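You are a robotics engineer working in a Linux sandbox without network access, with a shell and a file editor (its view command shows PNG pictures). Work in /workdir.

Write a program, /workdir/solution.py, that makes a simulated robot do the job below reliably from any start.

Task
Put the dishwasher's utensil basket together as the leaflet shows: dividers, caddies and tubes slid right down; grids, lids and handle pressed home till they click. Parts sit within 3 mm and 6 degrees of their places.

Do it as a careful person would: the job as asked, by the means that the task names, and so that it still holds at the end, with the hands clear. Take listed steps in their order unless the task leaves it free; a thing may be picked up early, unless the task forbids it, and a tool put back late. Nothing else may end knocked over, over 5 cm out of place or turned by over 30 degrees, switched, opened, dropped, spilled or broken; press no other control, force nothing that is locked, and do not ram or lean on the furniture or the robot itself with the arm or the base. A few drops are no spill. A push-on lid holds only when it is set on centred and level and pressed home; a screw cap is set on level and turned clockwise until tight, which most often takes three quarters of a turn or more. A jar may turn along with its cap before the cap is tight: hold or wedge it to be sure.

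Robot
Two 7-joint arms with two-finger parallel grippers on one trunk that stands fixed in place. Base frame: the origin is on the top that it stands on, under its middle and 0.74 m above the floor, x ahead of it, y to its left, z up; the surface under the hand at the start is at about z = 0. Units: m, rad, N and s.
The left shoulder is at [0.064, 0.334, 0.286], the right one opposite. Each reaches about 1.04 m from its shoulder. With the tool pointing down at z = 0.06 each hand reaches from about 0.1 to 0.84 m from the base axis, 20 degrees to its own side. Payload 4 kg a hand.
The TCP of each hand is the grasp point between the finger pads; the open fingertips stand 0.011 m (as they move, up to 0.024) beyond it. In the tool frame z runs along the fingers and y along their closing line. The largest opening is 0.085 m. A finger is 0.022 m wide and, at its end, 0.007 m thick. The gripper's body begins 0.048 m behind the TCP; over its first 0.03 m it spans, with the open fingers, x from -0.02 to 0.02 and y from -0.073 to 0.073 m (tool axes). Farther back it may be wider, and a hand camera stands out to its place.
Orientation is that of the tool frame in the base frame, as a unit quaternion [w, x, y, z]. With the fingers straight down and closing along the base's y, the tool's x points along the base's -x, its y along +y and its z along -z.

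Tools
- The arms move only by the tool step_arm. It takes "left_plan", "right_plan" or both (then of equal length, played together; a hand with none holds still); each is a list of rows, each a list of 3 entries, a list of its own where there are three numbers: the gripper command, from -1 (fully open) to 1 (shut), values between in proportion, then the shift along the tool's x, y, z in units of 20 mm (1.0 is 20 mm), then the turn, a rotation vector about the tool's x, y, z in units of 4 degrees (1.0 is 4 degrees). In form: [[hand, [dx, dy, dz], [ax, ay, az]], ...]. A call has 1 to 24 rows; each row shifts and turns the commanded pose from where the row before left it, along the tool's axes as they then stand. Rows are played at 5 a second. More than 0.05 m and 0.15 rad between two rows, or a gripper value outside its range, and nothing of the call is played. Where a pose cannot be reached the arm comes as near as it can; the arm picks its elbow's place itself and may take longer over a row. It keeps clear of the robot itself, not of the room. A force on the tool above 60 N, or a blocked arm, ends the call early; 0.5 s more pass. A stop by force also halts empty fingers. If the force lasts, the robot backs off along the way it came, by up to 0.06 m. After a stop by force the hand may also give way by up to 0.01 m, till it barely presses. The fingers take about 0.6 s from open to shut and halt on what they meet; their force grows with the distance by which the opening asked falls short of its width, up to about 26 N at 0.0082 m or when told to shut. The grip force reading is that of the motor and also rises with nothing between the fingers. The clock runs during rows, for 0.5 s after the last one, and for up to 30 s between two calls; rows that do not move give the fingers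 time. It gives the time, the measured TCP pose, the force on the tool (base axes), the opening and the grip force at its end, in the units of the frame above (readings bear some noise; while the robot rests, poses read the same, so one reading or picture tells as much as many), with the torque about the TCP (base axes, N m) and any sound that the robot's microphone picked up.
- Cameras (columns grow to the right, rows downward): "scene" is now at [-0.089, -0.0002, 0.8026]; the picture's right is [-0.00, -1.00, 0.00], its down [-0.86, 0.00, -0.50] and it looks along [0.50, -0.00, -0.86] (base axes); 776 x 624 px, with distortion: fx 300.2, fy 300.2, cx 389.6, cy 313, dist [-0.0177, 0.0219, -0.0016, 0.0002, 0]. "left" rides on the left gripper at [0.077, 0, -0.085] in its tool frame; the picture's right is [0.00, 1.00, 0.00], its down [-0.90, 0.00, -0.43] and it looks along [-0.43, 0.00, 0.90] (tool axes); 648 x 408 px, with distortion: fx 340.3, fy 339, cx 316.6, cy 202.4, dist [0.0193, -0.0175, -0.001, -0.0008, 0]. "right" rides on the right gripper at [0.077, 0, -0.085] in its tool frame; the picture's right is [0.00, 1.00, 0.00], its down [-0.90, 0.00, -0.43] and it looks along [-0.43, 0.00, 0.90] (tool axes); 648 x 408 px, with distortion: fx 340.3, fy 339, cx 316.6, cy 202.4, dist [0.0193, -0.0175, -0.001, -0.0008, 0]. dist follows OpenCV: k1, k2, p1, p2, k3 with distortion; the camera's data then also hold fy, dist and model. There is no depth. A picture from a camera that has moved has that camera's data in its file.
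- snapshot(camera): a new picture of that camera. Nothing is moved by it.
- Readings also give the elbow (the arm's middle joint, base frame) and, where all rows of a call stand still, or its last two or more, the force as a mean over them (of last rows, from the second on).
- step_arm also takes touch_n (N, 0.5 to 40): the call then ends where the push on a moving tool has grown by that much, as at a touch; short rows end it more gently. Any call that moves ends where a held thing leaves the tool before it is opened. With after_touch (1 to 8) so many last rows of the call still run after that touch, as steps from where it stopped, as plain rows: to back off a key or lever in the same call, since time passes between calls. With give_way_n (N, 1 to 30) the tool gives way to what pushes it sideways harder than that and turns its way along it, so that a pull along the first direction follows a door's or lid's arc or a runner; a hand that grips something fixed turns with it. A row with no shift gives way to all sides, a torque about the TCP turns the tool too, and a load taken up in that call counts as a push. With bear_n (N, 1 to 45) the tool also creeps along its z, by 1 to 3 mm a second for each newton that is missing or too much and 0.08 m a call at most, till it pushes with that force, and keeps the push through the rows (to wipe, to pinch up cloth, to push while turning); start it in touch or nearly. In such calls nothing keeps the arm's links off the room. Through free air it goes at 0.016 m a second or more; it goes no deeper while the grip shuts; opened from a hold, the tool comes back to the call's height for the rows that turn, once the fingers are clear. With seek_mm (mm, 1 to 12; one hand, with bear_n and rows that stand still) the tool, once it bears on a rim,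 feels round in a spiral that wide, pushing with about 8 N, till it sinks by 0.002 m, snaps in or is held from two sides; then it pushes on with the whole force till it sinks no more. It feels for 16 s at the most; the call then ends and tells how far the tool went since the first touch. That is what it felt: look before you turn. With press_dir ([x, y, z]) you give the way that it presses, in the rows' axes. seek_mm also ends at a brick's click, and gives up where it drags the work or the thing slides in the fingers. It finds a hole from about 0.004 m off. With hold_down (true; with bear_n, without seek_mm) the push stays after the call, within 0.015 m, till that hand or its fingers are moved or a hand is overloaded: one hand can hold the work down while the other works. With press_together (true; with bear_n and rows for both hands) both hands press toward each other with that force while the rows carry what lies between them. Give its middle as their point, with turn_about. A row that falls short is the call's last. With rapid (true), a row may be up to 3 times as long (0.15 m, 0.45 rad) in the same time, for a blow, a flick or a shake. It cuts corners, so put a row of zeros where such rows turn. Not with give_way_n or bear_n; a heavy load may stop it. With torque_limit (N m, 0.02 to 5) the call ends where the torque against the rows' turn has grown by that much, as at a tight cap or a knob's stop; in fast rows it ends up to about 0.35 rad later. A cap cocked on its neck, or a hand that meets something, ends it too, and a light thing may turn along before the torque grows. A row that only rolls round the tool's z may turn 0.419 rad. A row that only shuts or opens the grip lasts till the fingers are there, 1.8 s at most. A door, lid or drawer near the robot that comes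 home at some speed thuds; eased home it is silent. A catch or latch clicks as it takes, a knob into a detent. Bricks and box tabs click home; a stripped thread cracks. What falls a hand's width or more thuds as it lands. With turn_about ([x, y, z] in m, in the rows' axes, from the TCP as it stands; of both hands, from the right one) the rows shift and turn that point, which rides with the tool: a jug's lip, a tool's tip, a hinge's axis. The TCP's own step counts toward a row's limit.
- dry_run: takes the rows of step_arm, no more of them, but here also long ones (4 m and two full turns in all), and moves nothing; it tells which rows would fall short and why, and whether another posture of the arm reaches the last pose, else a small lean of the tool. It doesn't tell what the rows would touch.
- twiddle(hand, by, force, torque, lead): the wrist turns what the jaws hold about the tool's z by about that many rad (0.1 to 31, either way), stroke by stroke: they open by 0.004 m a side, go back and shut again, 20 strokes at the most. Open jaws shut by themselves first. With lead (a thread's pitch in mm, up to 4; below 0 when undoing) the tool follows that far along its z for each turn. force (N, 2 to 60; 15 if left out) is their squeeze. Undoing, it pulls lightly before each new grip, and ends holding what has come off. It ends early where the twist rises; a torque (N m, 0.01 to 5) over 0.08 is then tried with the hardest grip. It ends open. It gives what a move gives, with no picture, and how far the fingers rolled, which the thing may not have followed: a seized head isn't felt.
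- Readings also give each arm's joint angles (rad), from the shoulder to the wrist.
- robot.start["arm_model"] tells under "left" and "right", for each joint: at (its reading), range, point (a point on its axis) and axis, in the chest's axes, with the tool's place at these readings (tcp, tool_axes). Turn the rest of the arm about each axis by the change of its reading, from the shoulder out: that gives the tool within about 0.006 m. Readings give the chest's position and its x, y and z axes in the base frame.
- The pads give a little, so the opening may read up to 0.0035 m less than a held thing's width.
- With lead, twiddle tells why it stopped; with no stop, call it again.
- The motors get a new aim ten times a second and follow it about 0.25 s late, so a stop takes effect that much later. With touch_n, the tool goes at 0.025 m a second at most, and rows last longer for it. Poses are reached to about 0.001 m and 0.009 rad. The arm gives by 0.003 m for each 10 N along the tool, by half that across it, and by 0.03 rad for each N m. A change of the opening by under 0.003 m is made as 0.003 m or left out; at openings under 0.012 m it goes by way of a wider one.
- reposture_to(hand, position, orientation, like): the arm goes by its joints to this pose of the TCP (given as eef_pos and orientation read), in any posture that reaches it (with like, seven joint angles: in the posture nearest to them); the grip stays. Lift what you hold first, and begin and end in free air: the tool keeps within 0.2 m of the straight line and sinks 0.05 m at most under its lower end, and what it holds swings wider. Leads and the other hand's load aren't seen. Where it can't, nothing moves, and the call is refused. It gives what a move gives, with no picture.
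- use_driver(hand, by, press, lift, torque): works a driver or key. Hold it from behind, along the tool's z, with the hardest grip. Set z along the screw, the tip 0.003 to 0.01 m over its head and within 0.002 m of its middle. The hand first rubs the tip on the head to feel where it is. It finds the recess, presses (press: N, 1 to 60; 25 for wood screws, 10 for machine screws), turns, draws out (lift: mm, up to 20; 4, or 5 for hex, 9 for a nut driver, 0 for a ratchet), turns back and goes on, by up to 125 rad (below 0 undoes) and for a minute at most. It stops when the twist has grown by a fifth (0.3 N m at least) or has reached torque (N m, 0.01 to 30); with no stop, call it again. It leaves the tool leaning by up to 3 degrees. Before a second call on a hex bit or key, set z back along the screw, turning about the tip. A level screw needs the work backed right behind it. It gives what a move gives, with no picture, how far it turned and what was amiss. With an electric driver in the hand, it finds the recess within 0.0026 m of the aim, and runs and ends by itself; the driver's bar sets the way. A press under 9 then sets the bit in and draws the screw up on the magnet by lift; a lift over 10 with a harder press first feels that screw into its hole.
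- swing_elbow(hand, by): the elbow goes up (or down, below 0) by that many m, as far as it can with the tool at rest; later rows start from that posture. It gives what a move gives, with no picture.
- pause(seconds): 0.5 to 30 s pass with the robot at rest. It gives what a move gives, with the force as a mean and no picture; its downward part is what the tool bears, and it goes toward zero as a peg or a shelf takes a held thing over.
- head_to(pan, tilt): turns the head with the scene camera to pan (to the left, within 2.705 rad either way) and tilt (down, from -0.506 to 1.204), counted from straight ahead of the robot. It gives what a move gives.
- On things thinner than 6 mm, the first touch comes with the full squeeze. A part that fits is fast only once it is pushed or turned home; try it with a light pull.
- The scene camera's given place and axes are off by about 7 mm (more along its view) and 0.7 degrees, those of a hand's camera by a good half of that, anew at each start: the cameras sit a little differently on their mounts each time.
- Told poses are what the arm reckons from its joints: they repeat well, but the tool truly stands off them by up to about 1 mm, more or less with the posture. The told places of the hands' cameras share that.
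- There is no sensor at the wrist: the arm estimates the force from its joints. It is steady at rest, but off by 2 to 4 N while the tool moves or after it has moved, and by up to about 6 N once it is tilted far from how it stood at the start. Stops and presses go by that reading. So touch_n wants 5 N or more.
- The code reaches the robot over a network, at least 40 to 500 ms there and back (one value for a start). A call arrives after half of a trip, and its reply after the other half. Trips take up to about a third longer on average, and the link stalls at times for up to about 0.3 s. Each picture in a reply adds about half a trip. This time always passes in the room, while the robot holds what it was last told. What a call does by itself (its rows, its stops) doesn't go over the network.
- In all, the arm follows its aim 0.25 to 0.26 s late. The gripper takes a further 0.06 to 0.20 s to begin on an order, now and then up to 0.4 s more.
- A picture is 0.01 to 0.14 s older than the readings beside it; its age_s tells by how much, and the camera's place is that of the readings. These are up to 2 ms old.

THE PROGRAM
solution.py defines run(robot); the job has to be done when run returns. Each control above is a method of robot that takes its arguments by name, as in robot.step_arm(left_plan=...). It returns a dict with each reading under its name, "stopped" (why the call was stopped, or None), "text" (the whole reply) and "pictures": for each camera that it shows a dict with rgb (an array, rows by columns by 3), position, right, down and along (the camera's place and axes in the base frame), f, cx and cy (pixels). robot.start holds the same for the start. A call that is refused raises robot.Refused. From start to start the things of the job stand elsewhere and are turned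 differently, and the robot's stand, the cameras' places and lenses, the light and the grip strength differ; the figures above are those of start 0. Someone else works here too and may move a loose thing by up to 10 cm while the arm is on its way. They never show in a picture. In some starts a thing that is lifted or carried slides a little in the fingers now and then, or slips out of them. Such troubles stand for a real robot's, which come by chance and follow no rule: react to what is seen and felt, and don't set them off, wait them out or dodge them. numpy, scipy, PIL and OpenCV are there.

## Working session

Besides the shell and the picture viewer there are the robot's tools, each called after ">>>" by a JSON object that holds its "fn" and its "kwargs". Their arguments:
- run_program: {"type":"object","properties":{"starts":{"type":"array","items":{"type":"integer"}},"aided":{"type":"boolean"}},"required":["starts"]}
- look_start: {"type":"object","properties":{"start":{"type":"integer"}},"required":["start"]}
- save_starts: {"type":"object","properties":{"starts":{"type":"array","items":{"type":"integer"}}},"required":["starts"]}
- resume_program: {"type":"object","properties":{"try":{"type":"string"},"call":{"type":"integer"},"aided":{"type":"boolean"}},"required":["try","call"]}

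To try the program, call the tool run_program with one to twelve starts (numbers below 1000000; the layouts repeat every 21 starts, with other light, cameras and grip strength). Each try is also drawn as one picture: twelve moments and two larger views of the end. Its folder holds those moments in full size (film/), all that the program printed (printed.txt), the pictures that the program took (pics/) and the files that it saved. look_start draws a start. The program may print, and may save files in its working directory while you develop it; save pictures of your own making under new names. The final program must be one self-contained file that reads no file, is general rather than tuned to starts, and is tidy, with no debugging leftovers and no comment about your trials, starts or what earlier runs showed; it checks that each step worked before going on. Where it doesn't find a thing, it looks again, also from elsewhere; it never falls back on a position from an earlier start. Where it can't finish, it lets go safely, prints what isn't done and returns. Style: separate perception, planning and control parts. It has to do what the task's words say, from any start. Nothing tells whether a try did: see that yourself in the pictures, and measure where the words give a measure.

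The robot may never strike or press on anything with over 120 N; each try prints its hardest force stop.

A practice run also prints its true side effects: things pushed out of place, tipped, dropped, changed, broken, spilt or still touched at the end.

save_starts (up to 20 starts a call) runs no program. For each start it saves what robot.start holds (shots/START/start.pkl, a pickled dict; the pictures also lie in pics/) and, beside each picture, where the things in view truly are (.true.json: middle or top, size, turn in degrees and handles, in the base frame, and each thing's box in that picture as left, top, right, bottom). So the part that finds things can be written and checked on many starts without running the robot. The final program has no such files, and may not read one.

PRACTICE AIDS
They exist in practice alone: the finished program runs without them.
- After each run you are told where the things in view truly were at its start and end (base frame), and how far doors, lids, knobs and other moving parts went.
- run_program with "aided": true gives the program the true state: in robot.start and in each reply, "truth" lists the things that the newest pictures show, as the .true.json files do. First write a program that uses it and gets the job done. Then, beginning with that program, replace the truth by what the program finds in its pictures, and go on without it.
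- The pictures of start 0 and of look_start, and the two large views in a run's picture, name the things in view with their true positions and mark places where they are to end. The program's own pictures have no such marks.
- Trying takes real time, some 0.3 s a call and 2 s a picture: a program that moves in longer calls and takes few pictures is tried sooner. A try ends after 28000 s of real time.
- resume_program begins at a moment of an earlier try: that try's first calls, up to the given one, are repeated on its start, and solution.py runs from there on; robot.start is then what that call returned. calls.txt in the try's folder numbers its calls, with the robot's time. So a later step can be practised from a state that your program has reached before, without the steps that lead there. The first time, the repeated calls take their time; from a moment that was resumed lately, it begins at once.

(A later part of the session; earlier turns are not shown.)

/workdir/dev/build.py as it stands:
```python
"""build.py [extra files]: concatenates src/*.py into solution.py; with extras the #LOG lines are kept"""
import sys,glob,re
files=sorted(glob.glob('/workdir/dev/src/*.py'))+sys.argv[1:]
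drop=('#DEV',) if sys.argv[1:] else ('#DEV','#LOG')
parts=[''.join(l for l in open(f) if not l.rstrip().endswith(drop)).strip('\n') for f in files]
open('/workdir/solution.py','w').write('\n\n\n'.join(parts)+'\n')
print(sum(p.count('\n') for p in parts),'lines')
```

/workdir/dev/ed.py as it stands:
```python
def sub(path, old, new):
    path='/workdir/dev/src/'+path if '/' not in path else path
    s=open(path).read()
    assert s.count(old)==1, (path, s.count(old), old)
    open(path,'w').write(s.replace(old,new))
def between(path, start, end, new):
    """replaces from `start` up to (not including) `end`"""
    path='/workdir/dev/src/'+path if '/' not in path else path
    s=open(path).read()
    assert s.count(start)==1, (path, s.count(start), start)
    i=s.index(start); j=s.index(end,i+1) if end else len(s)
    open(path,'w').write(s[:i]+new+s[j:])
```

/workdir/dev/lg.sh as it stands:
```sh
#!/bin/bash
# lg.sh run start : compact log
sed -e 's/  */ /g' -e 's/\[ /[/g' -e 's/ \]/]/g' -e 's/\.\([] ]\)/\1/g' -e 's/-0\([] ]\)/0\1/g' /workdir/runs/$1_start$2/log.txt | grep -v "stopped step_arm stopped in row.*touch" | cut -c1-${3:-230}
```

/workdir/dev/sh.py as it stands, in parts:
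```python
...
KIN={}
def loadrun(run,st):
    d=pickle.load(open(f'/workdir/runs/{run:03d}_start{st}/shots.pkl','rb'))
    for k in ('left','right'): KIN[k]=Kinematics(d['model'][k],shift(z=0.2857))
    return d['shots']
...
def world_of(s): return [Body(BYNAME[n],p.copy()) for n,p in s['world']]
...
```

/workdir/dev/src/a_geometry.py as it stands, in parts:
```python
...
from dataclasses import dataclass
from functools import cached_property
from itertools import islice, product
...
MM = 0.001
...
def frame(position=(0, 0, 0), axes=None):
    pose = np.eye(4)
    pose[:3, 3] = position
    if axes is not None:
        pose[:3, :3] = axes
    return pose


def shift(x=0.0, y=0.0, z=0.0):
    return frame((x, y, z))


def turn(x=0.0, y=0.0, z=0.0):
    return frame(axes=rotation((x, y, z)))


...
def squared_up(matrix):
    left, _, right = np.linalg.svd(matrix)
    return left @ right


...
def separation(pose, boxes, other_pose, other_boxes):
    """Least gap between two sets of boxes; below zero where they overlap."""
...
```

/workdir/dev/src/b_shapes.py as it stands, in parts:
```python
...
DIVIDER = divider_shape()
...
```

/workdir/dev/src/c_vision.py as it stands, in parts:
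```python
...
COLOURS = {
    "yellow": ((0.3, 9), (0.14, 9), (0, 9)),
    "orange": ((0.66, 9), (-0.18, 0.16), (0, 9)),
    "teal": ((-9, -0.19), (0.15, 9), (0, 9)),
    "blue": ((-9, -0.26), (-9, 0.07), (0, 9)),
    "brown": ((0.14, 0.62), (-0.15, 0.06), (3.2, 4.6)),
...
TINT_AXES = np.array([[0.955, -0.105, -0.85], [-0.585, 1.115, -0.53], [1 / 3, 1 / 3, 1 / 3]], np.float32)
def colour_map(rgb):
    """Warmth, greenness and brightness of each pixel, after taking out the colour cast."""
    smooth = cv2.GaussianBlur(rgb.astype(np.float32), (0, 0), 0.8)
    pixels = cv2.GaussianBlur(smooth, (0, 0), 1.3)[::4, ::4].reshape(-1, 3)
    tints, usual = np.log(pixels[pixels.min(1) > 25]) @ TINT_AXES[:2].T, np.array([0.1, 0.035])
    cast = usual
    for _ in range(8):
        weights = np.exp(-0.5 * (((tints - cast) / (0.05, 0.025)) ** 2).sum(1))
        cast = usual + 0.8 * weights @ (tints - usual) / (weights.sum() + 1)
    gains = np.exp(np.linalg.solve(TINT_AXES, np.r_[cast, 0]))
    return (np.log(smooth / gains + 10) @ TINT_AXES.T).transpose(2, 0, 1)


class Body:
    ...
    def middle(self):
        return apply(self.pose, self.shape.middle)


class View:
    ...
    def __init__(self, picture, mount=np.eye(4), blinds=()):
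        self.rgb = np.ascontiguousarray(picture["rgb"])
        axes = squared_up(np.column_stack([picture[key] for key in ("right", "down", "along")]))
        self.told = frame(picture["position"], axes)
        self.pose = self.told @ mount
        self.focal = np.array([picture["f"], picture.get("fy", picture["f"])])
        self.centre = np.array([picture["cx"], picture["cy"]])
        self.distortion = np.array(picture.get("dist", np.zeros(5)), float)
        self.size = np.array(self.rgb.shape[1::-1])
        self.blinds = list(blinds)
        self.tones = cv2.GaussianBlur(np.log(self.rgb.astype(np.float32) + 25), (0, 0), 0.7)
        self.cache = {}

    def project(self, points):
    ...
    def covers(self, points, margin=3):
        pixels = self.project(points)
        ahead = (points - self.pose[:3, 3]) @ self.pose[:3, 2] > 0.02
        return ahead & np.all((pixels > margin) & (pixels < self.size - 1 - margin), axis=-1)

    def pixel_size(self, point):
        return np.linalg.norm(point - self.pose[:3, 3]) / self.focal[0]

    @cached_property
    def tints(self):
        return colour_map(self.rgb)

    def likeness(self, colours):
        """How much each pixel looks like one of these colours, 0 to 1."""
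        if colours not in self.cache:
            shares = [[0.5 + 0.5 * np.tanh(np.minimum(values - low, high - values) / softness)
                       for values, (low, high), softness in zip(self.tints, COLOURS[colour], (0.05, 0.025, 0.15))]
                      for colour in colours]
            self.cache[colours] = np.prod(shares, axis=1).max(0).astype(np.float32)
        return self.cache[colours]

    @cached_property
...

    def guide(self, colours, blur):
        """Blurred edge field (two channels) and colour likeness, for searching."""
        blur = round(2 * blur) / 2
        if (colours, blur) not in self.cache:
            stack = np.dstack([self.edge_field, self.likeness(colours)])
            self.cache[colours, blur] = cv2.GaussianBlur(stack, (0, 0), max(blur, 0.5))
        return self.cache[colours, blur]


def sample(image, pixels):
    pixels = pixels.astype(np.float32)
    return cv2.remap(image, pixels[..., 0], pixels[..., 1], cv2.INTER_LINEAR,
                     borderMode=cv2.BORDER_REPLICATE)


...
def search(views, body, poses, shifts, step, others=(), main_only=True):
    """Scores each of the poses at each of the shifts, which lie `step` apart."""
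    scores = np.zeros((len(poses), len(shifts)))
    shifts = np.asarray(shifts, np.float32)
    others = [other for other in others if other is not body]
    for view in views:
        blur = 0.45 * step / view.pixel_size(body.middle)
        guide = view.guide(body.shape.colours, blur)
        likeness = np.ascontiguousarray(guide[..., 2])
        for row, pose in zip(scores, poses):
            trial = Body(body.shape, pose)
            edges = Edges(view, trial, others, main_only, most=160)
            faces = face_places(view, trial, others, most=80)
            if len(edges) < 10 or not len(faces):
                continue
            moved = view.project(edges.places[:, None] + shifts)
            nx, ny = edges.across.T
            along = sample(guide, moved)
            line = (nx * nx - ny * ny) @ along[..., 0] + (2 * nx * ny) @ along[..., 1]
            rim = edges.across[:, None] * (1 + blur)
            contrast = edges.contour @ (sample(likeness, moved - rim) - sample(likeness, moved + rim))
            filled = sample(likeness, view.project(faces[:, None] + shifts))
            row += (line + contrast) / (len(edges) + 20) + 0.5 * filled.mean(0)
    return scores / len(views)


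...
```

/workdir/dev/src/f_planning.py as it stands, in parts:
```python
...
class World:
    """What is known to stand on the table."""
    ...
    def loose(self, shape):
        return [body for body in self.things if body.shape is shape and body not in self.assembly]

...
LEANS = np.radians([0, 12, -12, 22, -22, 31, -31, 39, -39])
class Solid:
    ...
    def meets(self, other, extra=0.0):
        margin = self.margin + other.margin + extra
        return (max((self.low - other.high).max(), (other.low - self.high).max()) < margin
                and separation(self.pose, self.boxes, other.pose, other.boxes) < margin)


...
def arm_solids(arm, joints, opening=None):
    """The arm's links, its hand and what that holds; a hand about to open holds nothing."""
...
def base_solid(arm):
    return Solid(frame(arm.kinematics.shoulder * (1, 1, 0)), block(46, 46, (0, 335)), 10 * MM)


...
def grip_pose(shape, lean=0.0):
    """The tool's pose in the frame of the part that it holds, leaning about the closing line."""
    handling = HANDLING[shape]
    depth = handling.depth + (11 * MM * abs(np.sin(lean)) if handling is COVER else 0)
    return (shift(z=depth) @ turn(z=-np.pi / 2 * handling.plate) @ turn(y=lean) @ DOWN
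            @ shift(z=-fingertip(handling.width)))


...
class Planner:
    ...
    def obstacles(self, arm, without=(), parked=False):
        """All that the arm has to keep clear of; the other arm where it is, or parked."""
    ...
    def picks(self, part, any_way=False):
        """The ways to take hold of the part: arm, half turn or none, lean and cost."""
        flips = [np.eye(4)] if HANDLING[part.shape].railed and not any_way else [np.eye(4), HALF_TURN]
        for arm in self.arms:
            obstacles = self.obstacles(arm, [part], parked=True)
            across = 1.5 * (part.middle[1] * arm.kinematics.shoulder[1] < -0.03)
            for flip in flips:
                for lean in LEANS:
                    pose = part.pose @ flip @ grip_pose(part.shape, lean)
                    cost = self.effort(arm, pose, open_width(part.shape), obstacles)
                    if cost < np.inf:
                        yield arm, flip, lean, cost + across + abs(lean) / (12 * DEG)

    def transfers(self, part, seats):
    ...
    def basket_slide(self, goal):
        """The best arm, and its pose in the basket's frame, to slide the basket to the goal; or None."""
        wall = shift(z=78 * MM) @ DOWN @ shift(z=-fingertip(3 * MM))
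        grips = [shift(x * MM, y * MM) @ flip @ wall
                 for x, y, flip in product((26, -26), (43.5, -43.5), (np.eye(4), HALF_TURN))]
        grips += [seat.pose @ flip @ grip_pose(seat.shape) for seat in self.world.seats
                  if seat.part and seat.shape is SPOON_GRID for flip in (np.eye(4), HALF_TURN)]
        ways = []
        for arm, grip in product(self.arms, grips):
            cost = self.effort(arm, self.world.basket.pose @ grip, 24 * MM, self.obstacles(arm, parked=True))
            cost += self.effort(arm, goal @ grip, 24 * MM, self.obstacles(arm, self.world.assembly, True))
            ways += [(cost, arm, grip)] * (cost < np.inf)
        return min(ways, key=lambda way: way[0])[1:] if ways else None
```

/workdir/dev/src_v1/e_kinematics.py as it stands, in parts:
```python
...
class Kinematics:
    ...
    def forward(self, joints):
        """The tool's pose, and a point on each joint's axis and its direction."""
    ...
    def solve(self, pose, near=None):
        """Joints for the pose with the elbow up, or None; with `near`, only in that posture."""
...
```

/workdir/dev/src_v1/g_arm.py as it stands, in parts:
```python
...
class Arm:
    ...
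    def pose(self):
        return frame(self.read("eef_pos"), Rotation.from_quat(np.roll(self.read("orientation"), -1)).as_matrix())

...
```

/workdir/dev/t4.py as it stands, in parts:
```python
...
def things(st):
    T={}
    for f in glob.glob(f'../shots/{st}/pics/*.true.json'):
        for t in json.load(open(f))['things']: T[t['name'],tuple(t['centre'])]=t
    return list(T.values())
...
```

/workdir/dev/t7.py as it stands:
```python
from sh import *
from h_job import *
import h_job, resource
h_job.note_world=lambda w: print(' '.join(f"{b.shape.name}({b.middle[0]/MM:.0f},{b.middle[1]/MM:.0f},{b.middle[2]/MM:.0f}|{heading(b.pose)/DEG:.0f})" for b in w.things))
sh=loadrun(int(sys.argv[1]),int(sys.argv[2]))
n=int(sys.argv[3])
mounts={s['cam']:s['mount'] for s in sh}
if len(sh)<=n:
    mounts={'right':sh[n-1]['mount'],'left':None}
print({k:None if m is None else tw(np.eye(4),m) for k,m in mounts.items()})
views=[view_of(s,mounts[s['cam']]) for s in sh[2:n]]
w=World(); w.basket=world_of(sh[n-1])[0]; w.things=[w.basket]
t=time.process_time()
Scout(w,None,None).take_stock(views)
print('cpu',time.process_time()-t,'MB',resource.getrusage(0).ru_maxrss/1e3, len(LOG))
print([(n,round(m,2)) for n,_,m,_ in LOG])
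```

```bash
cd /workdir/dev; python3 - <<'EOF'
from ed import *
sub('a_geometry.py','from functools import cached_property','from functools import cached_property, lru_cache')
between('c_vision.py','    def likeness(self','    @cached_property\n    def edge_field','''    @lru_cache(maxsize=24)
    def likeness(self, colours):
        """How much each pixel looks like one of these colours, 0 to 1."""
        shares = [[0.5 + 0.5 * np.tanh(np.minimum(values - low, high - values) / softness)
                   for values, (low, high), softness in zip(self.tints, COLOURS[colour], (0.05, 0.025, 0.15))]
                  for colour in colours]
        return np.prod(shares, axis=1).max(0).astype(np.float32)

''')
between('c_vision.py','    def guide(self','def sample','''    @lru_cache(maxsize=10)
    def guide(self, colours, blur):
        """Blurred edge field (two channels) and colour likeness, for searching."""
        return cv2.GaussianBlur(np.dstack([self.edge_field, self.likeness(colours)]), (0, 0), max(blur, 0.5))


''')
sub('c_vision.py','view.guide(body.shape.colours, blur)','view.guide(body.shape.colours, round(2 * blur) / 2)')
sub('c_vision.py','        self.cache = {}\n','')
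sub('c_vision.py','''        self.tones = cv2.GaussianBlur(np.log(self.rgb.astype(np.float32) + 25), (0, 0), 0.7)
''','')
sub('c_vision.py','''    @cached_property
    def tints''','''    @cached_property
    def tones(self):
        return cv2.GaussianBlur(np.log(self.rgb.astype(np.float32) + 25), (0, 0), 0.7)

    @cached_property
    def tints''')
sub('c_vision.py','return (np.log(smooth / gains + 10) @ TINT_AXES.T).transpose(2, 0, 1)','return (np.log(smooth / gains.astype(np.float32) + 10) @ TINT_AXES.T).transpose(2, 0, 1)')
sub('f_planning.py','''            ways += [(cost, arm, grip)] * (cost < np.inf)
''','''            if cost < np.inf:
                ways.append((cost, arm, grip))
''')
EOF
python3 t7.py 11 1 18; OMP_NUM_THREADS=1 OPENBLAS_NUM_THREADS=1 python3 -m cProfile -s tottime t7.py 11 1 18 | sed -n 3,24p | cut -c1-150
```

```text
{'left': array([ 0.5 , -2.92, -5.56,  0.28,  0.04,  0.35]), 'right': array([ 4.07,  0.88, -1.45,  0.03, -0.09, -0.13])}
basket(455,59,50|88) leaflet(604,103,134|4) caddy(245,329,39|176) caddy(276,484,39|-168) tube(456,-189,43|-180) tube(456,-269,43|175) spoon grid(370,-152,17|90) spoon grid(148,-247,14|175) fork grid(245,-307,18|-90) fork grid(245,-151,18|-90) tray(339,-230,6|90) tray(340,401,4|90) caddy lid(359,-229,16|90) caddy lid(359,-307,16|-90) divider(399,401,52|-90) divider(399,476,53|90) handle(399,325,80|90)
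cpu 38.094543169000005 MB 397.952 23
[('leaflet', 0.58), ('leaflet', 0.91), ('caddy', 0.74), ('caddy', 0.74), ('tube', 0.79), ('tube', 0.74), ('spoon grid', 0.69), ('spoon grid', 0.79), ('fork grid', 0.81), ('fork grid', 0.82), ('tray', 0.57), ('tray', 0.66), ('tray', 0.61), ('tray', np.float32(0.37)), ('tray', 0.55), ('tray', np.float32(0.46)), ('tray', 0.54), ('tray', np.float32(0.41)), ('caddy lid', 0.73), ('caddy lid', 0.81), ('divider', np.float32(0.68)), ('divider', 0.84), ('handle', 0.71)]
cpu 41.253776097999996 MB 407.072 23
[('leaflet', 0.58), ('leaflet', 0.91), ('caddy', 0.74), ('caddy', 0.74), ('tube', 0.79), ('tube', 0.74), ('spoon grid', 0.69), ('spoon grid', 0.79), (
         21154849 function calls (21110221 primitive calls) in 42.409 seconds

   Ordered by: internal time

   ncalls  tottime  percall  cumtime  percall filename:lineno(function)
   218710    5.803    0.000    6.100    0.000 a_geometry.py:87(ray_spans)
    67709    4.272    0.000    5.821    0.000 c_vision.py:61(project)
   864141    3.914    0.000    3.914    0.000 {method 'reduce' of 'numpy.ufunc' objects}
   218710    2.485    0.000   11.177    0.000 c_vision.py:127(hidden_by)
   812699    2.377    0.000    2.459    0.000 a_geometry.py:47(apply)
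      207    2.176    0.011   29.551    0.143 c_vision.py:295(search)
    38160    2.039    0.000    2.039    0.000 {remap}
    17304    1.450    0.000   20.681    0.001 c_vision.py:141(in_sight)
   410395    1.194    0.000    2.892    0.000 _linalg.py:2623(norm)
   245220    1.071    0.000    2.383    0.000 _linalg.py:557(inv)
      499    0.878    0.002    0.878    0.002 {GaussianBlur}
   144848    0.813    0.000    2.599    0.000 c_vision.py:135(may_hide)
   839336    0.641    0.000    0.641    0.000 {method 'astype' of 'numpy.ndarray' objects}
   291748    0.541    0.000    0.541    0.000 _methods.py:98(_clip)
      792    0.535    0.001    0.535    0.001 {filter2D}
```

```bash
cd /workdir/dev; python3 build.py exp/log.py
```

```text
2019 lines
```

>>> {"fn": "run_program", "kwargs": {"starts": [0,1,2,3,5], "aided": true}}

```text
start 0: the program ran to its end; ended at 276 s after 92 calls; force stops 0; side effects: none; picture: runs/013_start0/film.png
truly, at the start (base frame, m): utensil basket middle [0.424, 0.058, 0.05], turned -107.0 degrees; basket divider middle [0.413, 0.401, 0.052], turned -99.0 degrees; side caddy middle [0.273, 0.426, 0.039], turned -96.0 degrees; chopstick tube middle [0.456, -0.24, 0.044], turned -180.0 degrees; basket divider middle [0.401, 0.327, 0.052], turned -99.0 degrees; side caddy middle [0.285, 0.279, 0.039], turned 145.0 degrees; chopstick tube middle [0.456, -0.32, 0.044], turned -180.0 degrees; caddy lid middle [0.36, -0.28, 0.017], turned -90.0 degrees; fork grid middle [0.245, -0.202, 0.017], turned -90.0 degrees; spoon grid middle [0.245, -0.28, 0.017], turned -90.0 degrees; caddy lid middle [0.36, -0.358, 0.017], turned -90.0 degrees; fork grid middle [0.245, -0.358, 0.017], turned -90.0 degrees; spoon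 grid middle [0.37, -0.202, 0.017], turned -90.0 degrees; basket handle middle [0.388, 0.252, 0.082], turned -99.0 degrees; grid tray middle [0.34, -0.28, 0.006], turned -90.0 degrees; utensil basket leaflet middle [0.64, 0.035, 0.133], turned -90.0 degrees
truly, at the end (base frame, m): utensil basket middle [0.418, 0.028, 0.05], turned -108.0 degrees; basket divider middle [0.421, 0.027, 0.024], turned 163.0 degrees; side caddy middle [0.273, 0.426, 0.039], turned -96.0 degrees; chopstick tube middle [0.456, -0.24, 0.044], turned -180.0 degrees; basket divider middle [0.401, 0.327, 0.052], turned -99.0 degrees; side caddy middle [0.285, 0.279, 0.039], turned 145.0 degrees; chopstick tube middle [0.456, -0.32, 0.044], turned -180.0 degrees; caddy lid middle [0.36, -0.28, 0.017], turned -90.0 degrees; fork grid middle [0.245, -0.202, 0.017], turned -90.0 degrees; spoon grid middle [0.245, -0.28, 0.017], turned -90.0 degrees; caddy lid middle [0.36, -0.358, 0.017], turned -90.0 degrees; fork grid middle [0.245, -0.358, 0.017], turned -90.0 degrees; spoon grid middle [0.37, -0.202, 0.017], turned -90.0 degrees; basket handle middle [0.388, 0.252, 0.082], turned -99.0 degrees; checked napkin middle [0.13, -0.619, 0.017], its own corners [[0.077, -0.616, 0.025], [0.139, -0.707, 0.003], [0.106, -0.661, 0.032], [0.07, -0.508, 0.003]], 19% lying open; divider tray middle [0.342, 0.337, 0.012], turned -99.0 degrees
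Stopped: a divider could not be put in
Not done: divider, divider, spoon grid, spoon grid, fork grid, fork grid, caddy, caddy, caddy lid, caddy lid, tube, tube, handle

start 1: the program ran to its end; ended at 1141 s after 587 calls; force stops 0; side effects: none; picture: runs/013_start1/film.png
truly, at the start (base frame, m): utensil basket middle [0.448, 0.058, 0.05], turned -92.0 degrees; basket divider middle [0.4, 0.475, 0.052], turned -90.0 degrees; side caddy middle [0.277, 0.484, 0.039], turned -168.0 degrees; chopstick tube middle [0.456, -0.19, 0.044], turned -180.0 degrees; basket divider middle [0.4, 0.4, 0.052], turned -90.0 degrees; side caddy middle [0.246, 0.329, 0.039], turned 176.0 degrees; chopstick tube middle [0.456, -0.27, 0.044], turned -180.0 degrees; caddy lid middle [0.36, -0.23, 0.017], turned -90.0 degrees; fork grid middle [0.245, -0.152, 0.017], turned -90.0 degrees; spoon grid middle [0.148, -0.248, 0.013], turned 175.0 degrees; caddy lid middle [0.36, -0.308, 0.017], turned -90.0 degrees; fork grid middle [0.245, -0.308, 0.017], turned -90.0 degrees; spoon grid middle [0.37, -0.152, 0.017], turned -90.0 degrees; basket handle middle [0.4, 0.324, 0.082], turned -90.0 degrees; utensil basket leaflet middle [0.626, 0.105, 0.133], turned -87.0 degrees; grid tray middle [0.34, -0.23, 0.006], turned -90.0 degrees
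truly, at the end (base frame, m): utensil basket middle [0.449, 0.058, 0.05], turned -92.0 degrees; basket divider middle [0.455, 0.11, 0.052], turned 88.0 degrees; side caddy middle [0.448, -0.073, 0.035], turned -92.0 degrees; chopstick tube middle [0.389, 0.009, 0.04], turned 177.0 degrees; basket divider middle [0.451, 0.006, 0.052], turned -92.0 degrees; side caddy middle [0.457, 0.188, 0.035], turned 88.0 degrees; chopstick tube middle [0.393, 0.113, 0.04], turned 178.0 degrees; caddy lid middle [0.448, -0.077, 0.075], turned -91.0 degrees; fork grid middle [0.449, -0.02, 0.105], turned -92.0 degrees; spoon grid middle [0.453, 0.084, 0.105], turned 88.0 degrees; caddy lid middle [0.458, 0.192, 0.075], turned 88.0 degrees; fork grid middle [0.455, 0.136, 0.105], turned 88.0 degrees; spoon grid middle [0.451, 0.032, 0.105], turned -92.0 degrees; basket handle middle [0.452, 0.058, 0.082], turned -92.0 degrees; checked napkin middle [0.13, -0.569, 0.017], its own corners [[0.077, -0.566, 0.025], [0.139, -0.657, 0.003], [0.106, -0.611, 0.032], [0.07, -0.458, 0.003]], 19% lying open; divider tray middle [0.34, 0.4, 0.012], turned -90.0 degrees
The basket is put together.

start 2: the program ran to its end; ended at 1185 s after 561 calls; force stops 0; side effects: none; picture: runs/013_start2/film.png
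truly, at the start (base frame, m): utensil basket middle [0.416, 0.052, 0.05], turned 66.0 degrees; basket divider middle [0.424, 0.438, 0.052], turned -91.0 degrees; chopstick tube middle [0.456, -0.19, 0.044], turned -180.0 degrees; basket divider middle [0.423, 0.363, 0.052], turned -91.0 degrees; side caddy middle [0.274, 0.31, 0.039], turned -1.0 degrees; chopstick tube middle [0.456, -0.27, 0.044], turned -180.0 degrees; caddy lid middle [0.36, -0.23, 0.017], turned -90.0 degrees; fork grid middle [0.186, -0.162, 0.017], turned 79.0 degrees; spoon grid middle [0.245, -0.23, 0.017], turned -90.0 degrees; caddy lid middle [0.36, -0.308, 0.017], turned -90.0 degrees; fork grid middle [0.245, -0.308, 0.017], turned -90.0 degrees; spoon grid middle [0.37, -0.152, 0.017], turned -90.0 degrees; basket handle middle [0.422, 0.287, 0.082], turned -91.0 degrees; utensil basket leaflet middle [0.64, 0.085, 0.133], turned -90.0 degrees; grid tray middle [0.34, -0.23, 0.006], turned -90.0 degrees
truly, at the end (base frame, m): utensil basket middle [0.419, 0.052, 0.05], turned 67.0 degrees; basket divider middle [0.395, 0.006, 0.052], turned -113.0 degrees; side caddy middle [0.468, 0.174, 0.035], turned 67.0 degrees; chopstick tube middle [0.493, 0.078, 0.04], turned -23.0 degrees; basket divider middle [0.437, 0.102, 0.052], turned -113.0 degrees; side caddy middle [0.365, -0.066, 0.035], turned -113.0 degrees; chopstick tube middle [0.452, -0.018, 0.04], turned -23.0 degrees; caddy lid middle [0.469, 0.177, 0.075], turned -113.0 degrees; fork grid middle [0.385, -0.018, 0.105], turned -113.0 degrees; spoon grid middle [0.406, 0.03, 0.105], turned -113.0 degrees; caddy lid middle [0.364, -0.07, 0.075], turned -113.0 degrees; fork grid middle [0.447, 0.126, 0.105], turned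 -113.0 degrees; spoon grid middle [0.426, 0.078, 0.105], turned -113.0 degrees; basket handle middle [0.416, 0.054, 0.082], turned -113.0 degrees; checked napkin middle [0.13, -0.569, 0.017], its own corners [[0.077, -0.566, 0.025], [0.139, -0.657, 0.003], [0.106, -0.611, 0.032], [0.07, -0.458, 0.003]], 19% lying open; divider tray middle [0.363, 0.362, 0.012], turned -91.0 degrees
The basket is put together.

start 3: the program ran to its end; ended at 261 s after 88 calls; force stops 0; side effects: none; picture: runs/013_start3/film.png
truly, at the start (base frame, m): utensil basket middle [0.427, 0.164, 0.05], turned -79.0 degrees; basket divider middle [0.388, 0.52, 0.052], turned -89.0 degrees; chopstick tube middle [0.456, -0.14, 0.044], turned -180.0 degrees; basket divider middle [0.389, 0.445, 0.052], turned -89.0 degrees; side caddy middle [0.224, 0.37, 0.039], turned 143.0 degrees; chopstick tube middle [0.456, -0.22, 0.044], turned -180.0 degrees; caddy lid middle [0.36, -0.18, 0.017], turned -90.0 degrees; fork grid middle [0.245, -0.102, 0.017], turned -90.0 degrees; spoon grid middle [0.245, -0.18, 0.017], turned -90.0 degrees; caddy lid middle [0.36, -0.258, 0.017], turned -90.0 degrees; fork grid middle [0.245, -0.258, 0.017], turned -90.0 degrees; spoon grid middle [0.37, -0.102, 0.017], turned -90.0 degrees; basket handle middle [0.391, 0.369, 0.082], turned -89.0 degrees; utensil basket leaflet middle [0.637, 0.152, 0.133], turned -92.0 degrees; grid tray middle [0.34, -0.18, 0.006], turned -90.0 degrees
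truly, at the end (base frame, m): utensil basket middle [0.428, 0.164, 0.05], turned -79.0 degrees; basket divider middle [0.442, 0.114, 0.052], turned 101.0 degrees; side caddy middle [0.29, 0.625, 0.035], turned -34.0 degrees; chopstick tube middle [0.456, -0.14, 0.044], turned -180.0 degrees; basket divider middle [0.389, 0.445, 0.052], turned -89.0 degrees; side caddy middle [0.224, 0.37, 0.039], turned 143.0 degrees; chopstick tube middle [0.456, -0.22, 0.044], turned -180.0 degrees; caddy lid middle [0.36, -0.18, 0.017], turned -90.0 degrees; fork grid middle [0.245, -0.102, 0.017], turned -90.0 degrees; spoon grid middle [0.245, -0.18, 0.017], turned -90.0 degrees; caddy lid middle [0.36, -0.258, 0.017], turned -90.0 degrees; fork grid middle [0.245, -0.258, 0.017], turned -90.0 degrees; spoon grid middle [0.37, -0.102, 0.017], turned -90.0 degrees; basket handle middle [0.391, 0.369, 0.082], turned -89.0 degrees; checked napkin middle [0.13, -0.519, 0.017], its own corners [[0.077, -0.516, 0.025], [0.139, -0.607, 0.003], [0.106, -0.561, 0.032], [0.07, -0.408, 0.003]], 19% lying open; divider tray middle [0.329, 0.444, 0.012], turned -89.0 degrees
Stopped: a divider could not be put in
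Not done: divider, spoon grid, spoon grid, fork grid, fork grid, caddy, caddy, caddy lid, caddy lid, tube, tube, handle

start 5: the program ran to its end; ended at 319 s after 109 calls; force stops 0; side effects: none; picture: runs/013_start5/film.png
truly, at the start (base frame, m): utensil basket middle [0.436, 0.136, 0.05], turned -82.0 degrees; basket divider middle [0.398, 0.47, 0.052], turned -93.0 degrees; side caddy middle [0.256, 0.45, 0.039], turned 50.0 degrees; chopstick tube middle [0.456, -0.19, 0.044], turned -180.0 degrees; basket divider middle [0.394, 0.395, 0.052], turned -93.0 degrees; side caddy middle [0.247, 0.364, 0.039], turned -85.0 degrees; chopstick tube middle [0.456, -0.27, 0.044], turned -180.0 degrees; caddy lid middle [0.36, -0.23, 0.017], turned -90.0 degrees; fork grid middle [0.143, -0.153, 0.013], turned 164.0 degrees; spoon grid middle [0.245, -0.23, 0.017], turned -90.0 degrees; caddy lid middle [0.36, -0.308, 0.017], turned -90.0 degrees; fork grid middle [0.245, -0.308, 0.017], turned -90.0 degrees; spoon grid middle [0.37, -0.152, 0.017], turned -90.0 degrees; basket handle middle [0.389, 0.319, 0.082], turned -93.0 degrees; grid tray middle [0.34, -0.23, 0.006], turned -90.0 degrees; utensil basket leaflet middle [0.612, 0.052, 0.133], turned -90.0 degrees
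truly, at the end (base frame, m): utensil basket middle [0.435, 0.096, 0.05], turned -80.0 degrees; basket divider middle [0.448, 0.045, 0.052], turned -80.0 degrees; side caddy middle [0.256, 0.45, 0.039], turned 50.0 degrees; chopstick tube middle [0.456, -0.19, 0.044], turned -180.0 degrees; basket divider middle [0.394, 0.395, 0.052], turned -93.0 degrees; side caddy middle [0.247, 0.364, 0.039], turned -85.0 degrees; chopstick tube middle [0.456, -0.27, 0.044], turned -180.0 degrees; caddy lid middle [0.36, -0.23, 0.017], turned -90.0 degrees; fork grid middle [0.143, -0.153, 0.013], turned 164.0 degrees; spoon grid middle [0.245, -0.23, 0.017], turned -90.0 degrees; caddy lid middle [0.36, -0.308, 0.017], turned -90.0 degrees; fork grid middle [0.245, -0.308, 0.017], turned -90.0 degrees; spoon grid middle [0.37, -0.152, 0.017], turned -90.0 degrees; basket handle middle [0.389, 0.319, 0.082], turned -93.0 degrees; checked napkin middle [0.13, -0.569, 0.017], its own corners [[0.077, -0.566, 0.025], [0.139, -0.657, 0.003], [0.106, -0.611, 0.032], [0.07, -0.458, 0.003]], 19% lying open; divider tray middle [0.334, 0.399, 0.012], turned -93.0 degrees
Stopped: a divider could not be put in
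Not done: divider, spoon grid, spoon grid, fork grid, fork grid, caddy, caddy, caddy lid, caddy lid, tube, tube, handle
```

```bash
cd /workdir; for s in 0 3 5; do echo "== $s"; dev/lg.sh 013 $s 170 | grep -v "mount\|world\|basket \[" | uniq -f3 | head -40; done
```

```text
== 0
 142.3 c55 p17 slide basket left [-5 -30 0 0 0 0]
 201.4 c67 p19 slid 0.75 [-0.4 0.2 0 0 0 -0.4]
 201.4 c67 p19 == divider left from [0.413 0.4 0.053] to [0.052 0 0.004] 0 seat lean 0 cost 0.0
 214.1 c73 p20 see divider 0.85 [0.1 0.2 0.5 0.1 0.3 -0.1] truth[-0.1, -1.0, 1.6, -0.6] tilt 0
 219.6 c75 p20 gripped 0.0027 [-0.2 0.6 -0.1 0.1 0 0]
 227.2 c79 p20 heard thud
 227.2 c79 p20 stopped reposture_to stopped (left hand): the held thing left the tool; the commanded pose is now the measured one [-1.8 0.7 -0.3]
 227.2 c79 p20 TROUBLE the divider slipped out of the left hand
 262.0 c91 p23 TROUBLE the divider is out of reach
 276.0 c92 p23 cpu 64
== 3
 143.8 c52 p16 == divider left from [0.387 0.519 0.052] to [0.052 0 0.004] 0 seat lean 0 cost 0.0
 193.9 c57 p17 see divider 0.91 [0 1 0.5 0.3 0.1 -0.2] truth[-1.4, -0.6, 0.6, 0.2] tilt 0
 199.7 c59 p17 gripped 0.0029 [0.1 0.3 -0.1 0 0.1 -0.1]
 210.6 c64 p18 work [0.67 0.76] held [6.7 -2.5 2.1 0.9 4 0.1] host [0.1 -0.2 0 0 0 0]
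 223.0 c71 p20 work [0.71 0.75] held [-7.2 1.9 -1.7 -1 -4 -0.3] host [-0.2 -0.1 0.1 0 0 -0.1]
 223.0 c71 p20 miss [2.1 -8.6 0.2 -4 -0.8 0.6]
 228.3 c76 p22 work [0.73 0.74] held [0.4 0.9 -0.2 -0.6 0.1 0] host [-0.1 -0.1 0 0 0 0]
 228.3 c76 p22 miss [0.5 0.3 0.1 0 -0.5 -0.2]
 236.8 c78 p22 entry None [-0.4 3 87.3 0 -0.6 -0.3]
 244.6 c80 p22 down -0.0 [-0.1 -0.2 2.4]
 251.0 c86 p24 seat 0.63 [0.4 0.5 1.1 -0.1 0.1 -0.2] truth[-2.3, -0.8, 1.1, 0.5] tilt 0
 251.0 c86 p24 TROUBLE the divider is out of reach
 261.1 c88 p24 cpu 73
== 5
 162.4 c52 p16 slide basket left [0 -40 0 0 0 0]
 223.1 c64 p18 slid 0.7 [1.2 0.1 0 0 0 -0.3]
 223.1 c64 p18 == divider left from [0.399 0.471 0.053] to [0.052 0 0.004] 0 seat lean 0 cost 0.0
 237.9 c70 p19 see divider 0.7 [-3.6 -0.3 0.1 0.7 0 -0.4] truth[-2.9, -0.1, 0.6, -0.9] tilt 0
 241.0 c73 p20 see divider 0.6 [3.7 0.6 0.1 0.8 0 0] truth[0.8, -0.2, 0.7, -0.9] tilt 0
 244.1 c76 p21 see divider 0.57 [0.4 -1.1 6.1 -1 0.6 0.4] truth[1.7, -0.5, 6.8, -0.6] tilt 0
 250.6 c78 p21 gripped 0.0029 [0.4 0.3 -0.1 0.2 0.1 0.2]
 264.7 c85 p22 work [0.61 0.7] held [0.1 1 -8.7 0.3 -1.1 0.8] host [0 -0.1 -0.1 0 0 0.1]
 278.0 c92 p24 work [0.75 0.72] held [-2.9 -0.4 15.8 0.1 1.5 1.1] host [-0.1 -0.1 0.1 0 0 -0.1]
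 278.0 c92 p24 miss [0.6 -1.6 -9 1.5 0.2 -1.2]
 284.2 c97 p26 work [0.73 0.71] held [-0.1 0.5 -0.6 -0.3 0.1 0.1] host [-0.1 0 0 0 0 0]
 284.2 c97 p26 miss [0.4 0 0.4 0.2 -0.4 0.2]
 293.2 c99 p26 entry None [0.9 -0.5 87.5 0.3 -0.5 0]
 301.4 c101 p26 down 0.4 [1.2 -1.1 2.1]
 308.7 c107 p28 seat 0.75 [0.9 -0.3 0.4 -0.2 0.3 0.6] truth[-0.0, -0.4, 0.4, -1.5] tilt 0
 308.7 c107 p28 TROUBLE the divider is out of reach
 319.3 c109 p28 cpu 87
```

View /workdir/runs/013_start1/film.png

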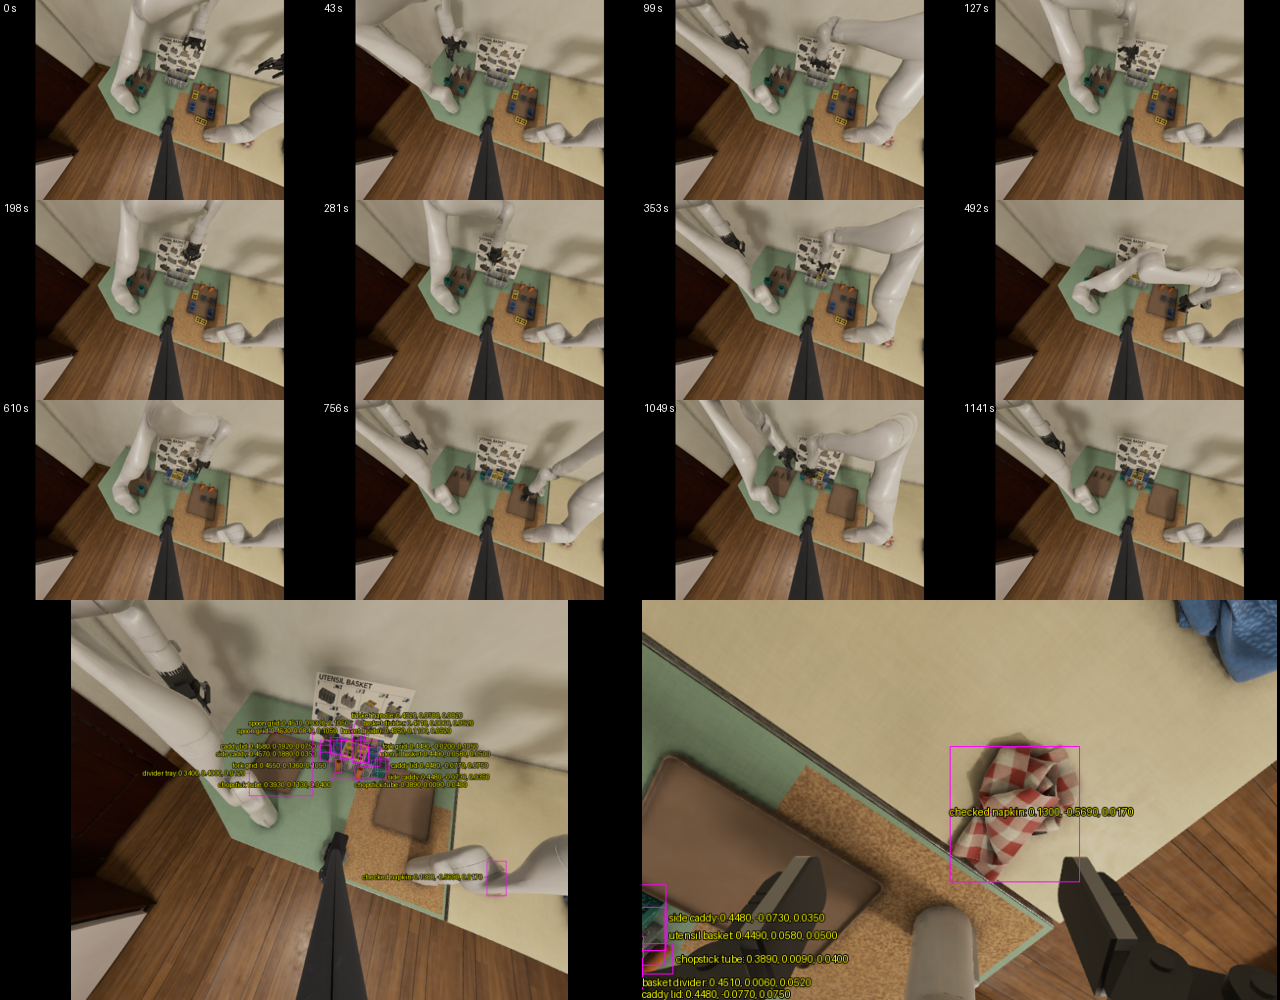

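```bash
cd /workdir; for s in 3 5; do grep world runs/013_start$s/log.txt | cut -c1-700; done; for s in 1 2; do echo "== $s"; dev/lg.sh 013 $s 140 | grep "==\|TROUBLE\|entry\|seat \|pressed\|down\|short\|stopped\|heard\|cpu" | cut -d' ' -f3- | sed -e 's/truth.*//' | paste -sd' ' | sed -e 's/==/\n==/g' -e 's/ p[0-9]* / /g' -e 's/ c[0-9]* / /g' -e 's/from \[[^]]*\] to \[[^]]*\]//g' | cut -c1-260; done
```

```text
 143.8 c52 p16 world basket(425,164,50|-78) leaflet(614,153,133|-2) caddy(223,369,40|143) caddy(288,625,35|-34) tube(455,-140,42|178) tube(456,-220,43|180) spoon grid(369,-102,18|90) spoon grid(244,-180,18|-90) fork grid(245,-258,19|-90) fork grid(244,-102,19|90) tray(339,-180,5|90) tray(318,-180,6|-90) caddy lid(359,-258,17|90) caddy lid(359,-180,16|90) divider(387,445,52|-89) divider(387,519,52|91) handle(390,370,80|-89)
 162.4 c52 p16 world basket(436,137,50|-82) leaflet(590,52,132|-0) caddy(248,365,39|-86) caddy(257,451,38|49) tube(457,-190,45|-179) tube(456,-270,44|-178) spoon grid(370,-152,18|-90) spoon grid(246,-229,19|-90) fork grid(245,-308,18|90) fork grid(144,-151,14|164) tray(336,398,5|86) tray(341,-230,6|-91) caddy lid(360,-308,18|-90) caddy lid(360,-230,17|-90) divider(399,471,53|-94) divider(395,395,53|-94) handle(391,320,80|86)
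== 1
c55 
== divider left  0 seat lean 0 cost 0.0 entry None [2.2 0.4 86.9 -0.1 0.3 0.1] down -0.2 [-0.1 -1.5 1.8] seat 0.81 [0.7 0.4 0.4 0.2 -0.4 -0.1]  
== divider left  0 seat lean 0 cost 0.0 entry None [2 1.1 85.9 0.1 -0.2 -0.1] down -0.2 [-0.6 -1.4 0.6] seat 0.82 [0.2 0.6 -0.2 0 -0.3 -0.1]  
== spoon grid right  0 seat lean 0 cost 0.0 entry None [1 0.4 2.8 0.3 -0.3 0.1] down 1.2 [-1.1 -0.1 1.4] pressed True seat 0.74 [0.1 0 0.3 0.1 0.1 0.1]  
== spoon grid right  180 seat lean 31 cost 3.1 entry None [0.5 -0.7 3.4 0 0 -0.3] down 1.3 [-0.1 1.2 0.8] pressed True seat 0.86 [-0.1 0 0.3 -0.2 -0.1 -0.1]  
== fork grid right  0 seat lean 0 cost 0.8 entry None [0.9 0.8 2.3 -0.1 0.1 -0.1] down 1.4 [-2.3 -0.6 2.5] pressed True seat 0.73 [0.2 -0.1 -0.3 -0.1 -0.7 0]  
== fork grid left  0 seat lean 0 cost 2.0 entry None [0.7 1 2.3 0 0.1 -0.1] down 1.0 [-0.2 -0.8 0] pressed True seat 0.75 [0.1 0 0 0.2 0 0.2]  
== caddy left  0 seat lean 0 cost 0.3 TROUBLE the caddy isn't where it was 
== caddy left  0 seat lean 0 cost 0.0 entry None [0.9 2.2 49.4 -0.1 -0.2 0] down -0.6 [-2.3 -0.2 2.1] seat 0.74 [0.1 -0.7 -0.7 -0.1 0.1 -0.3]  
== caddy left  0 STOPOVER lean 22 cost 5.1 
== caddy left  180 seat lean 0 cost 0.0 entry None [1.1 -1.5 51.3 -0.2 0.1 -0.2] down -0.5 [0.8 -2.4 2] seat 0.72 [0 -0.3 -0.8 0.2 0.1 -0.1]  
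== caddy lid right  180 seat lean 0 cost 0.0 entry None [0.4 -1.1 2.8 0.1 0.5 0.2] down 2.2 [-0.3 -0.4 0.9] pressed True seat 0.73 [-1.2 0.6 0.1 -0.2 -0.3 -0.2]  
== caddy lid right  180 seat lean 12 cost 1.0 TROUBLE the basket isn't where it was 
== caddy lid left  180 seat lean 0 cost 0.0 entry None [-0.7 -0.6 2.1 -0.2 -0.4 0.1] down 1.0 [0 -3.6 1.6] pressed True seat 0.76 [-0.2 -0.6 0.4 0 -0.1 -0.1]  
== tube right  -90 seat lean 0 cost 0.0 entry None [2 0.9 50.8 0.3 0.3 0.2] down 0.2 [-0.9 1.1 1.4] seat 0.63 [-0.6 -0.2 -0.7 0.3 1.7 0.1]  
== tube right  -90 seat lean 0 cost 0.0 entry None [1.6 0.1 51.4 1.1 0.5 0.4] down 0.3 [-1 0.3 -0.3] seat 0.67 [-0.9 -0.4 -0.3 0.1 1 -0.8]  
== handle left  0 seat lean 0 cost 0.0 entry None [1.2 1.7 86.8 -0.2 0.6 -0.1] down 0.0 [-0.5 -0.4 2.7] pressed True seat 0.65 [-1.5 -0.2 -1.5 -0.3 1 -0.1]  cpu 94
== 2
c55 
== divider left  180 seat lean 0 cost 0.0 entry None [1.4 -0.7 86.7 -0.5 0 -0.1] down 0.1 [2.1 0.4 0] seat 0.84 [0.2 0.2 0.1 0.2 -0.3 0]  
== divider left  180 seat lean 0 cost 0.0 entry None [0.9 0 87.3 -0.3 0.3 -0.2] down 0.6 [0.7 -0.2 0.8] seat 0.83 [0.3 0 0.4 0.3 0 -0.1]  
== spoon grid right  180 seat lean 0 cost 0.0 entry None [1.1 1.8 3.3 0 0 -0.1] down 1.5 [-1.3 -0.4 0] pressed True seat 0.77 [0 0.1 0.4 0.1 -0.6 0]  
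== spoon grid left  0 seat lean 0 cost 1.5 entry None [0.8 -0.5 2.6 -0.1 -0.1 0.1] down 1.6 [0.3 1.6 1.2] pressed True seat 0.75 [-0.8 0 1 -0.1 -0.8 0]  
== fork grid right  0 seat lean 12 cost 1.4 entry None [0.2 -0.1 2.9 0 0.1 -0.2] down 1.1 [-0.2 1.2 0.2] pressed True seat 0.82 [-0.1 0 0.1 -0.3 -0.1 -0.2]  
== fork grid left  0 seat lean 0 cost 2.3 entry None [1.4 -0.9 2.4 0.2 0 -0.1] down 1.2 [0.8 0.8 0.6] pressed True seat 0.75 [-0.1 -0.1 -0.2 0 -0.6 -0.1]  
== caddy left  0 seat lean 0 cost 0.0 entry None [1.1 -0.2 51.4 0 0 -0.2] down -0.2 [0.1 1.8 1.2] seat 0.73 [-0.1 0.1 -0.3 0.1 0.2 0]  
== caddy right  180 seat lean 0 cost 3.0 entry None [0.9 0.9 50.1 0 -0.2 0] down -0.2 [-1.5 0.8 -0.1] seat 0.75 [0.3 0.2 -0.8 0 0 0.1]  
== caddy lid right  180 seat lean 0 cost 0.0 entry None [-0.1 0.7 3 0 -0.8 -0.1] down 2.9 [-0.6 0.2 2.6] pressed True seat 0.65 [-1.2 2.1 0.1 0.4 -1.1 0.1]  
== caddy lid right  180 seat lean 12 cost 1.0 TROUBLE the basket isn't where it was 
== caddy lid left  180 seat lean 0 cost 0.0 entry None [-0.2 1 3 -0.4 0.4 -0.3] down 2.4 [1.5 2.4 2.6] pressed True seat 0.69 [0 -0.6 0.5 -0.5 -0.2 0.1]  
== tube right  -90 seat lean 0 cost 0.0 entry None [0.3 1.3 51.9 0.6 0.3 -0.5] down -0.5 [-0.1 -0.1 0.5] seat 0.58 [-1.2 0.7 -0.6 0.1 1.5 0.4]  
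== tube right  -90 seat lean 0 cost 0.0 entry None [-0.1 0.5 50.2 0 0.1 0.5] down -0.9 [-0.6 1.3 0.1] seat 0.59 [-1.1 1.7 -0.9 1 1.4 0.4]  
== handle left  180 seat lean 0 cost 0.0 entry None [1.1 -1.6 87.4 -1 0 -0.5] down 0.7 [-0.1 2.5 0.2] pressed True seat 0.61 [-0.6 0.3 -3.2 0.1 0.5 0.6]  cpu 110
```

```bash
cd /workdir/dev; cat > mock.py <<'EOF'
from sh import *
class MockArm:
    def __init__(s,name,shot):
        s.name=name; s.kinematics=KIN[name]; s.joints=np.array(shot['joints'][name]); s.opening=shot['openings'][name]; s.load=None; s.held=None
        s.pose=s.aim=s.kinematics.forward(s.joints)[0]
        s.camera=frame((0.077,0,-0.085),squared_up(np.column_stack([[0,1,0],[-0.9,0,-0.43],[-0.43,0,0.9]])))
def mock(shot):
    w=World(); w.things=world_of(shot); w.basket=w.things[0]
    p=Planner(w,[MockArm(n,shot) for n in ('left','right')]); p.unknown=[]
    return w,p
def why(p,arm,pose,opening,without):
    obs=p.obstacles(arm,without,parked=True)
    j=arm.kinematics.solve(pose)
    if j is None: return 'no ik'
    for rise in (0,.03,.07,.13):
        a=arm.kinematics.solve(shift(z=rise)@pose,j)
        if a is None: return f'no ik at {rise}'
        for i,s in enumerate(arm_solids(arm,a,opening)):
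            for k,o in enumerate(obs+[base_solid(arm)]*(i>1)):
                if s.meets(o): return f'rise {rise} solid {i} obstacle {k}/{len(obs)} at {np.round((o.low+o.high)/2,2)} sep {separation(s.pose,s.boxes,o.pose,o.boxes)*1e3:.1f}'
    return 'ok'
EOF
python3 - <<'EOF'
from mock import *
for st in (3,5):
    sh=loadrun(13,st); w,p=mock(sh[-1])
    part=w.loose(DIVIDER)
    part=max(part,key=lambda b:b.middle[1])
    print(st,part.middle,[(a.name,round(l,2),round(c,1)) for a,f,l,c in p.picks(part)])
    arm=p.arms[0]
    for turned in (0,1):
        for lean in LEANS[:5]:
            print(turned,round(lean,2),why(p,arm,w.basket.pose@w.steps[0][1].pose@turn(z=np.pi*turned)@grip_pose(DIVIDER,lean),13*MM,[part]))
EOF
```

```text
3 [0.39 0.44 0.05] [('left', np.float64(0.54), np.float64(3.9)), ('left', np.float64(0.68), np.float64(4.5))]
0 0.0 ok
0 0.21 ok
0 -0.21 ok
0 0.38 ok
0 -0.38 ok
1 0.0 ok
1 0.21 ok
1 -0.21 ok
1 0.38 ok
1 -0.38 ok
5 [0.39 0.4  0.05] []
0 0.0 ok
0 0.21 ok
0 -0.21 ok
0 0.38 ok
0 -0.38 ok
1 0.0 ok
1 0.21 ok
1 -0.21 ok
1 0.38 ok
1 -0.38 ok
```

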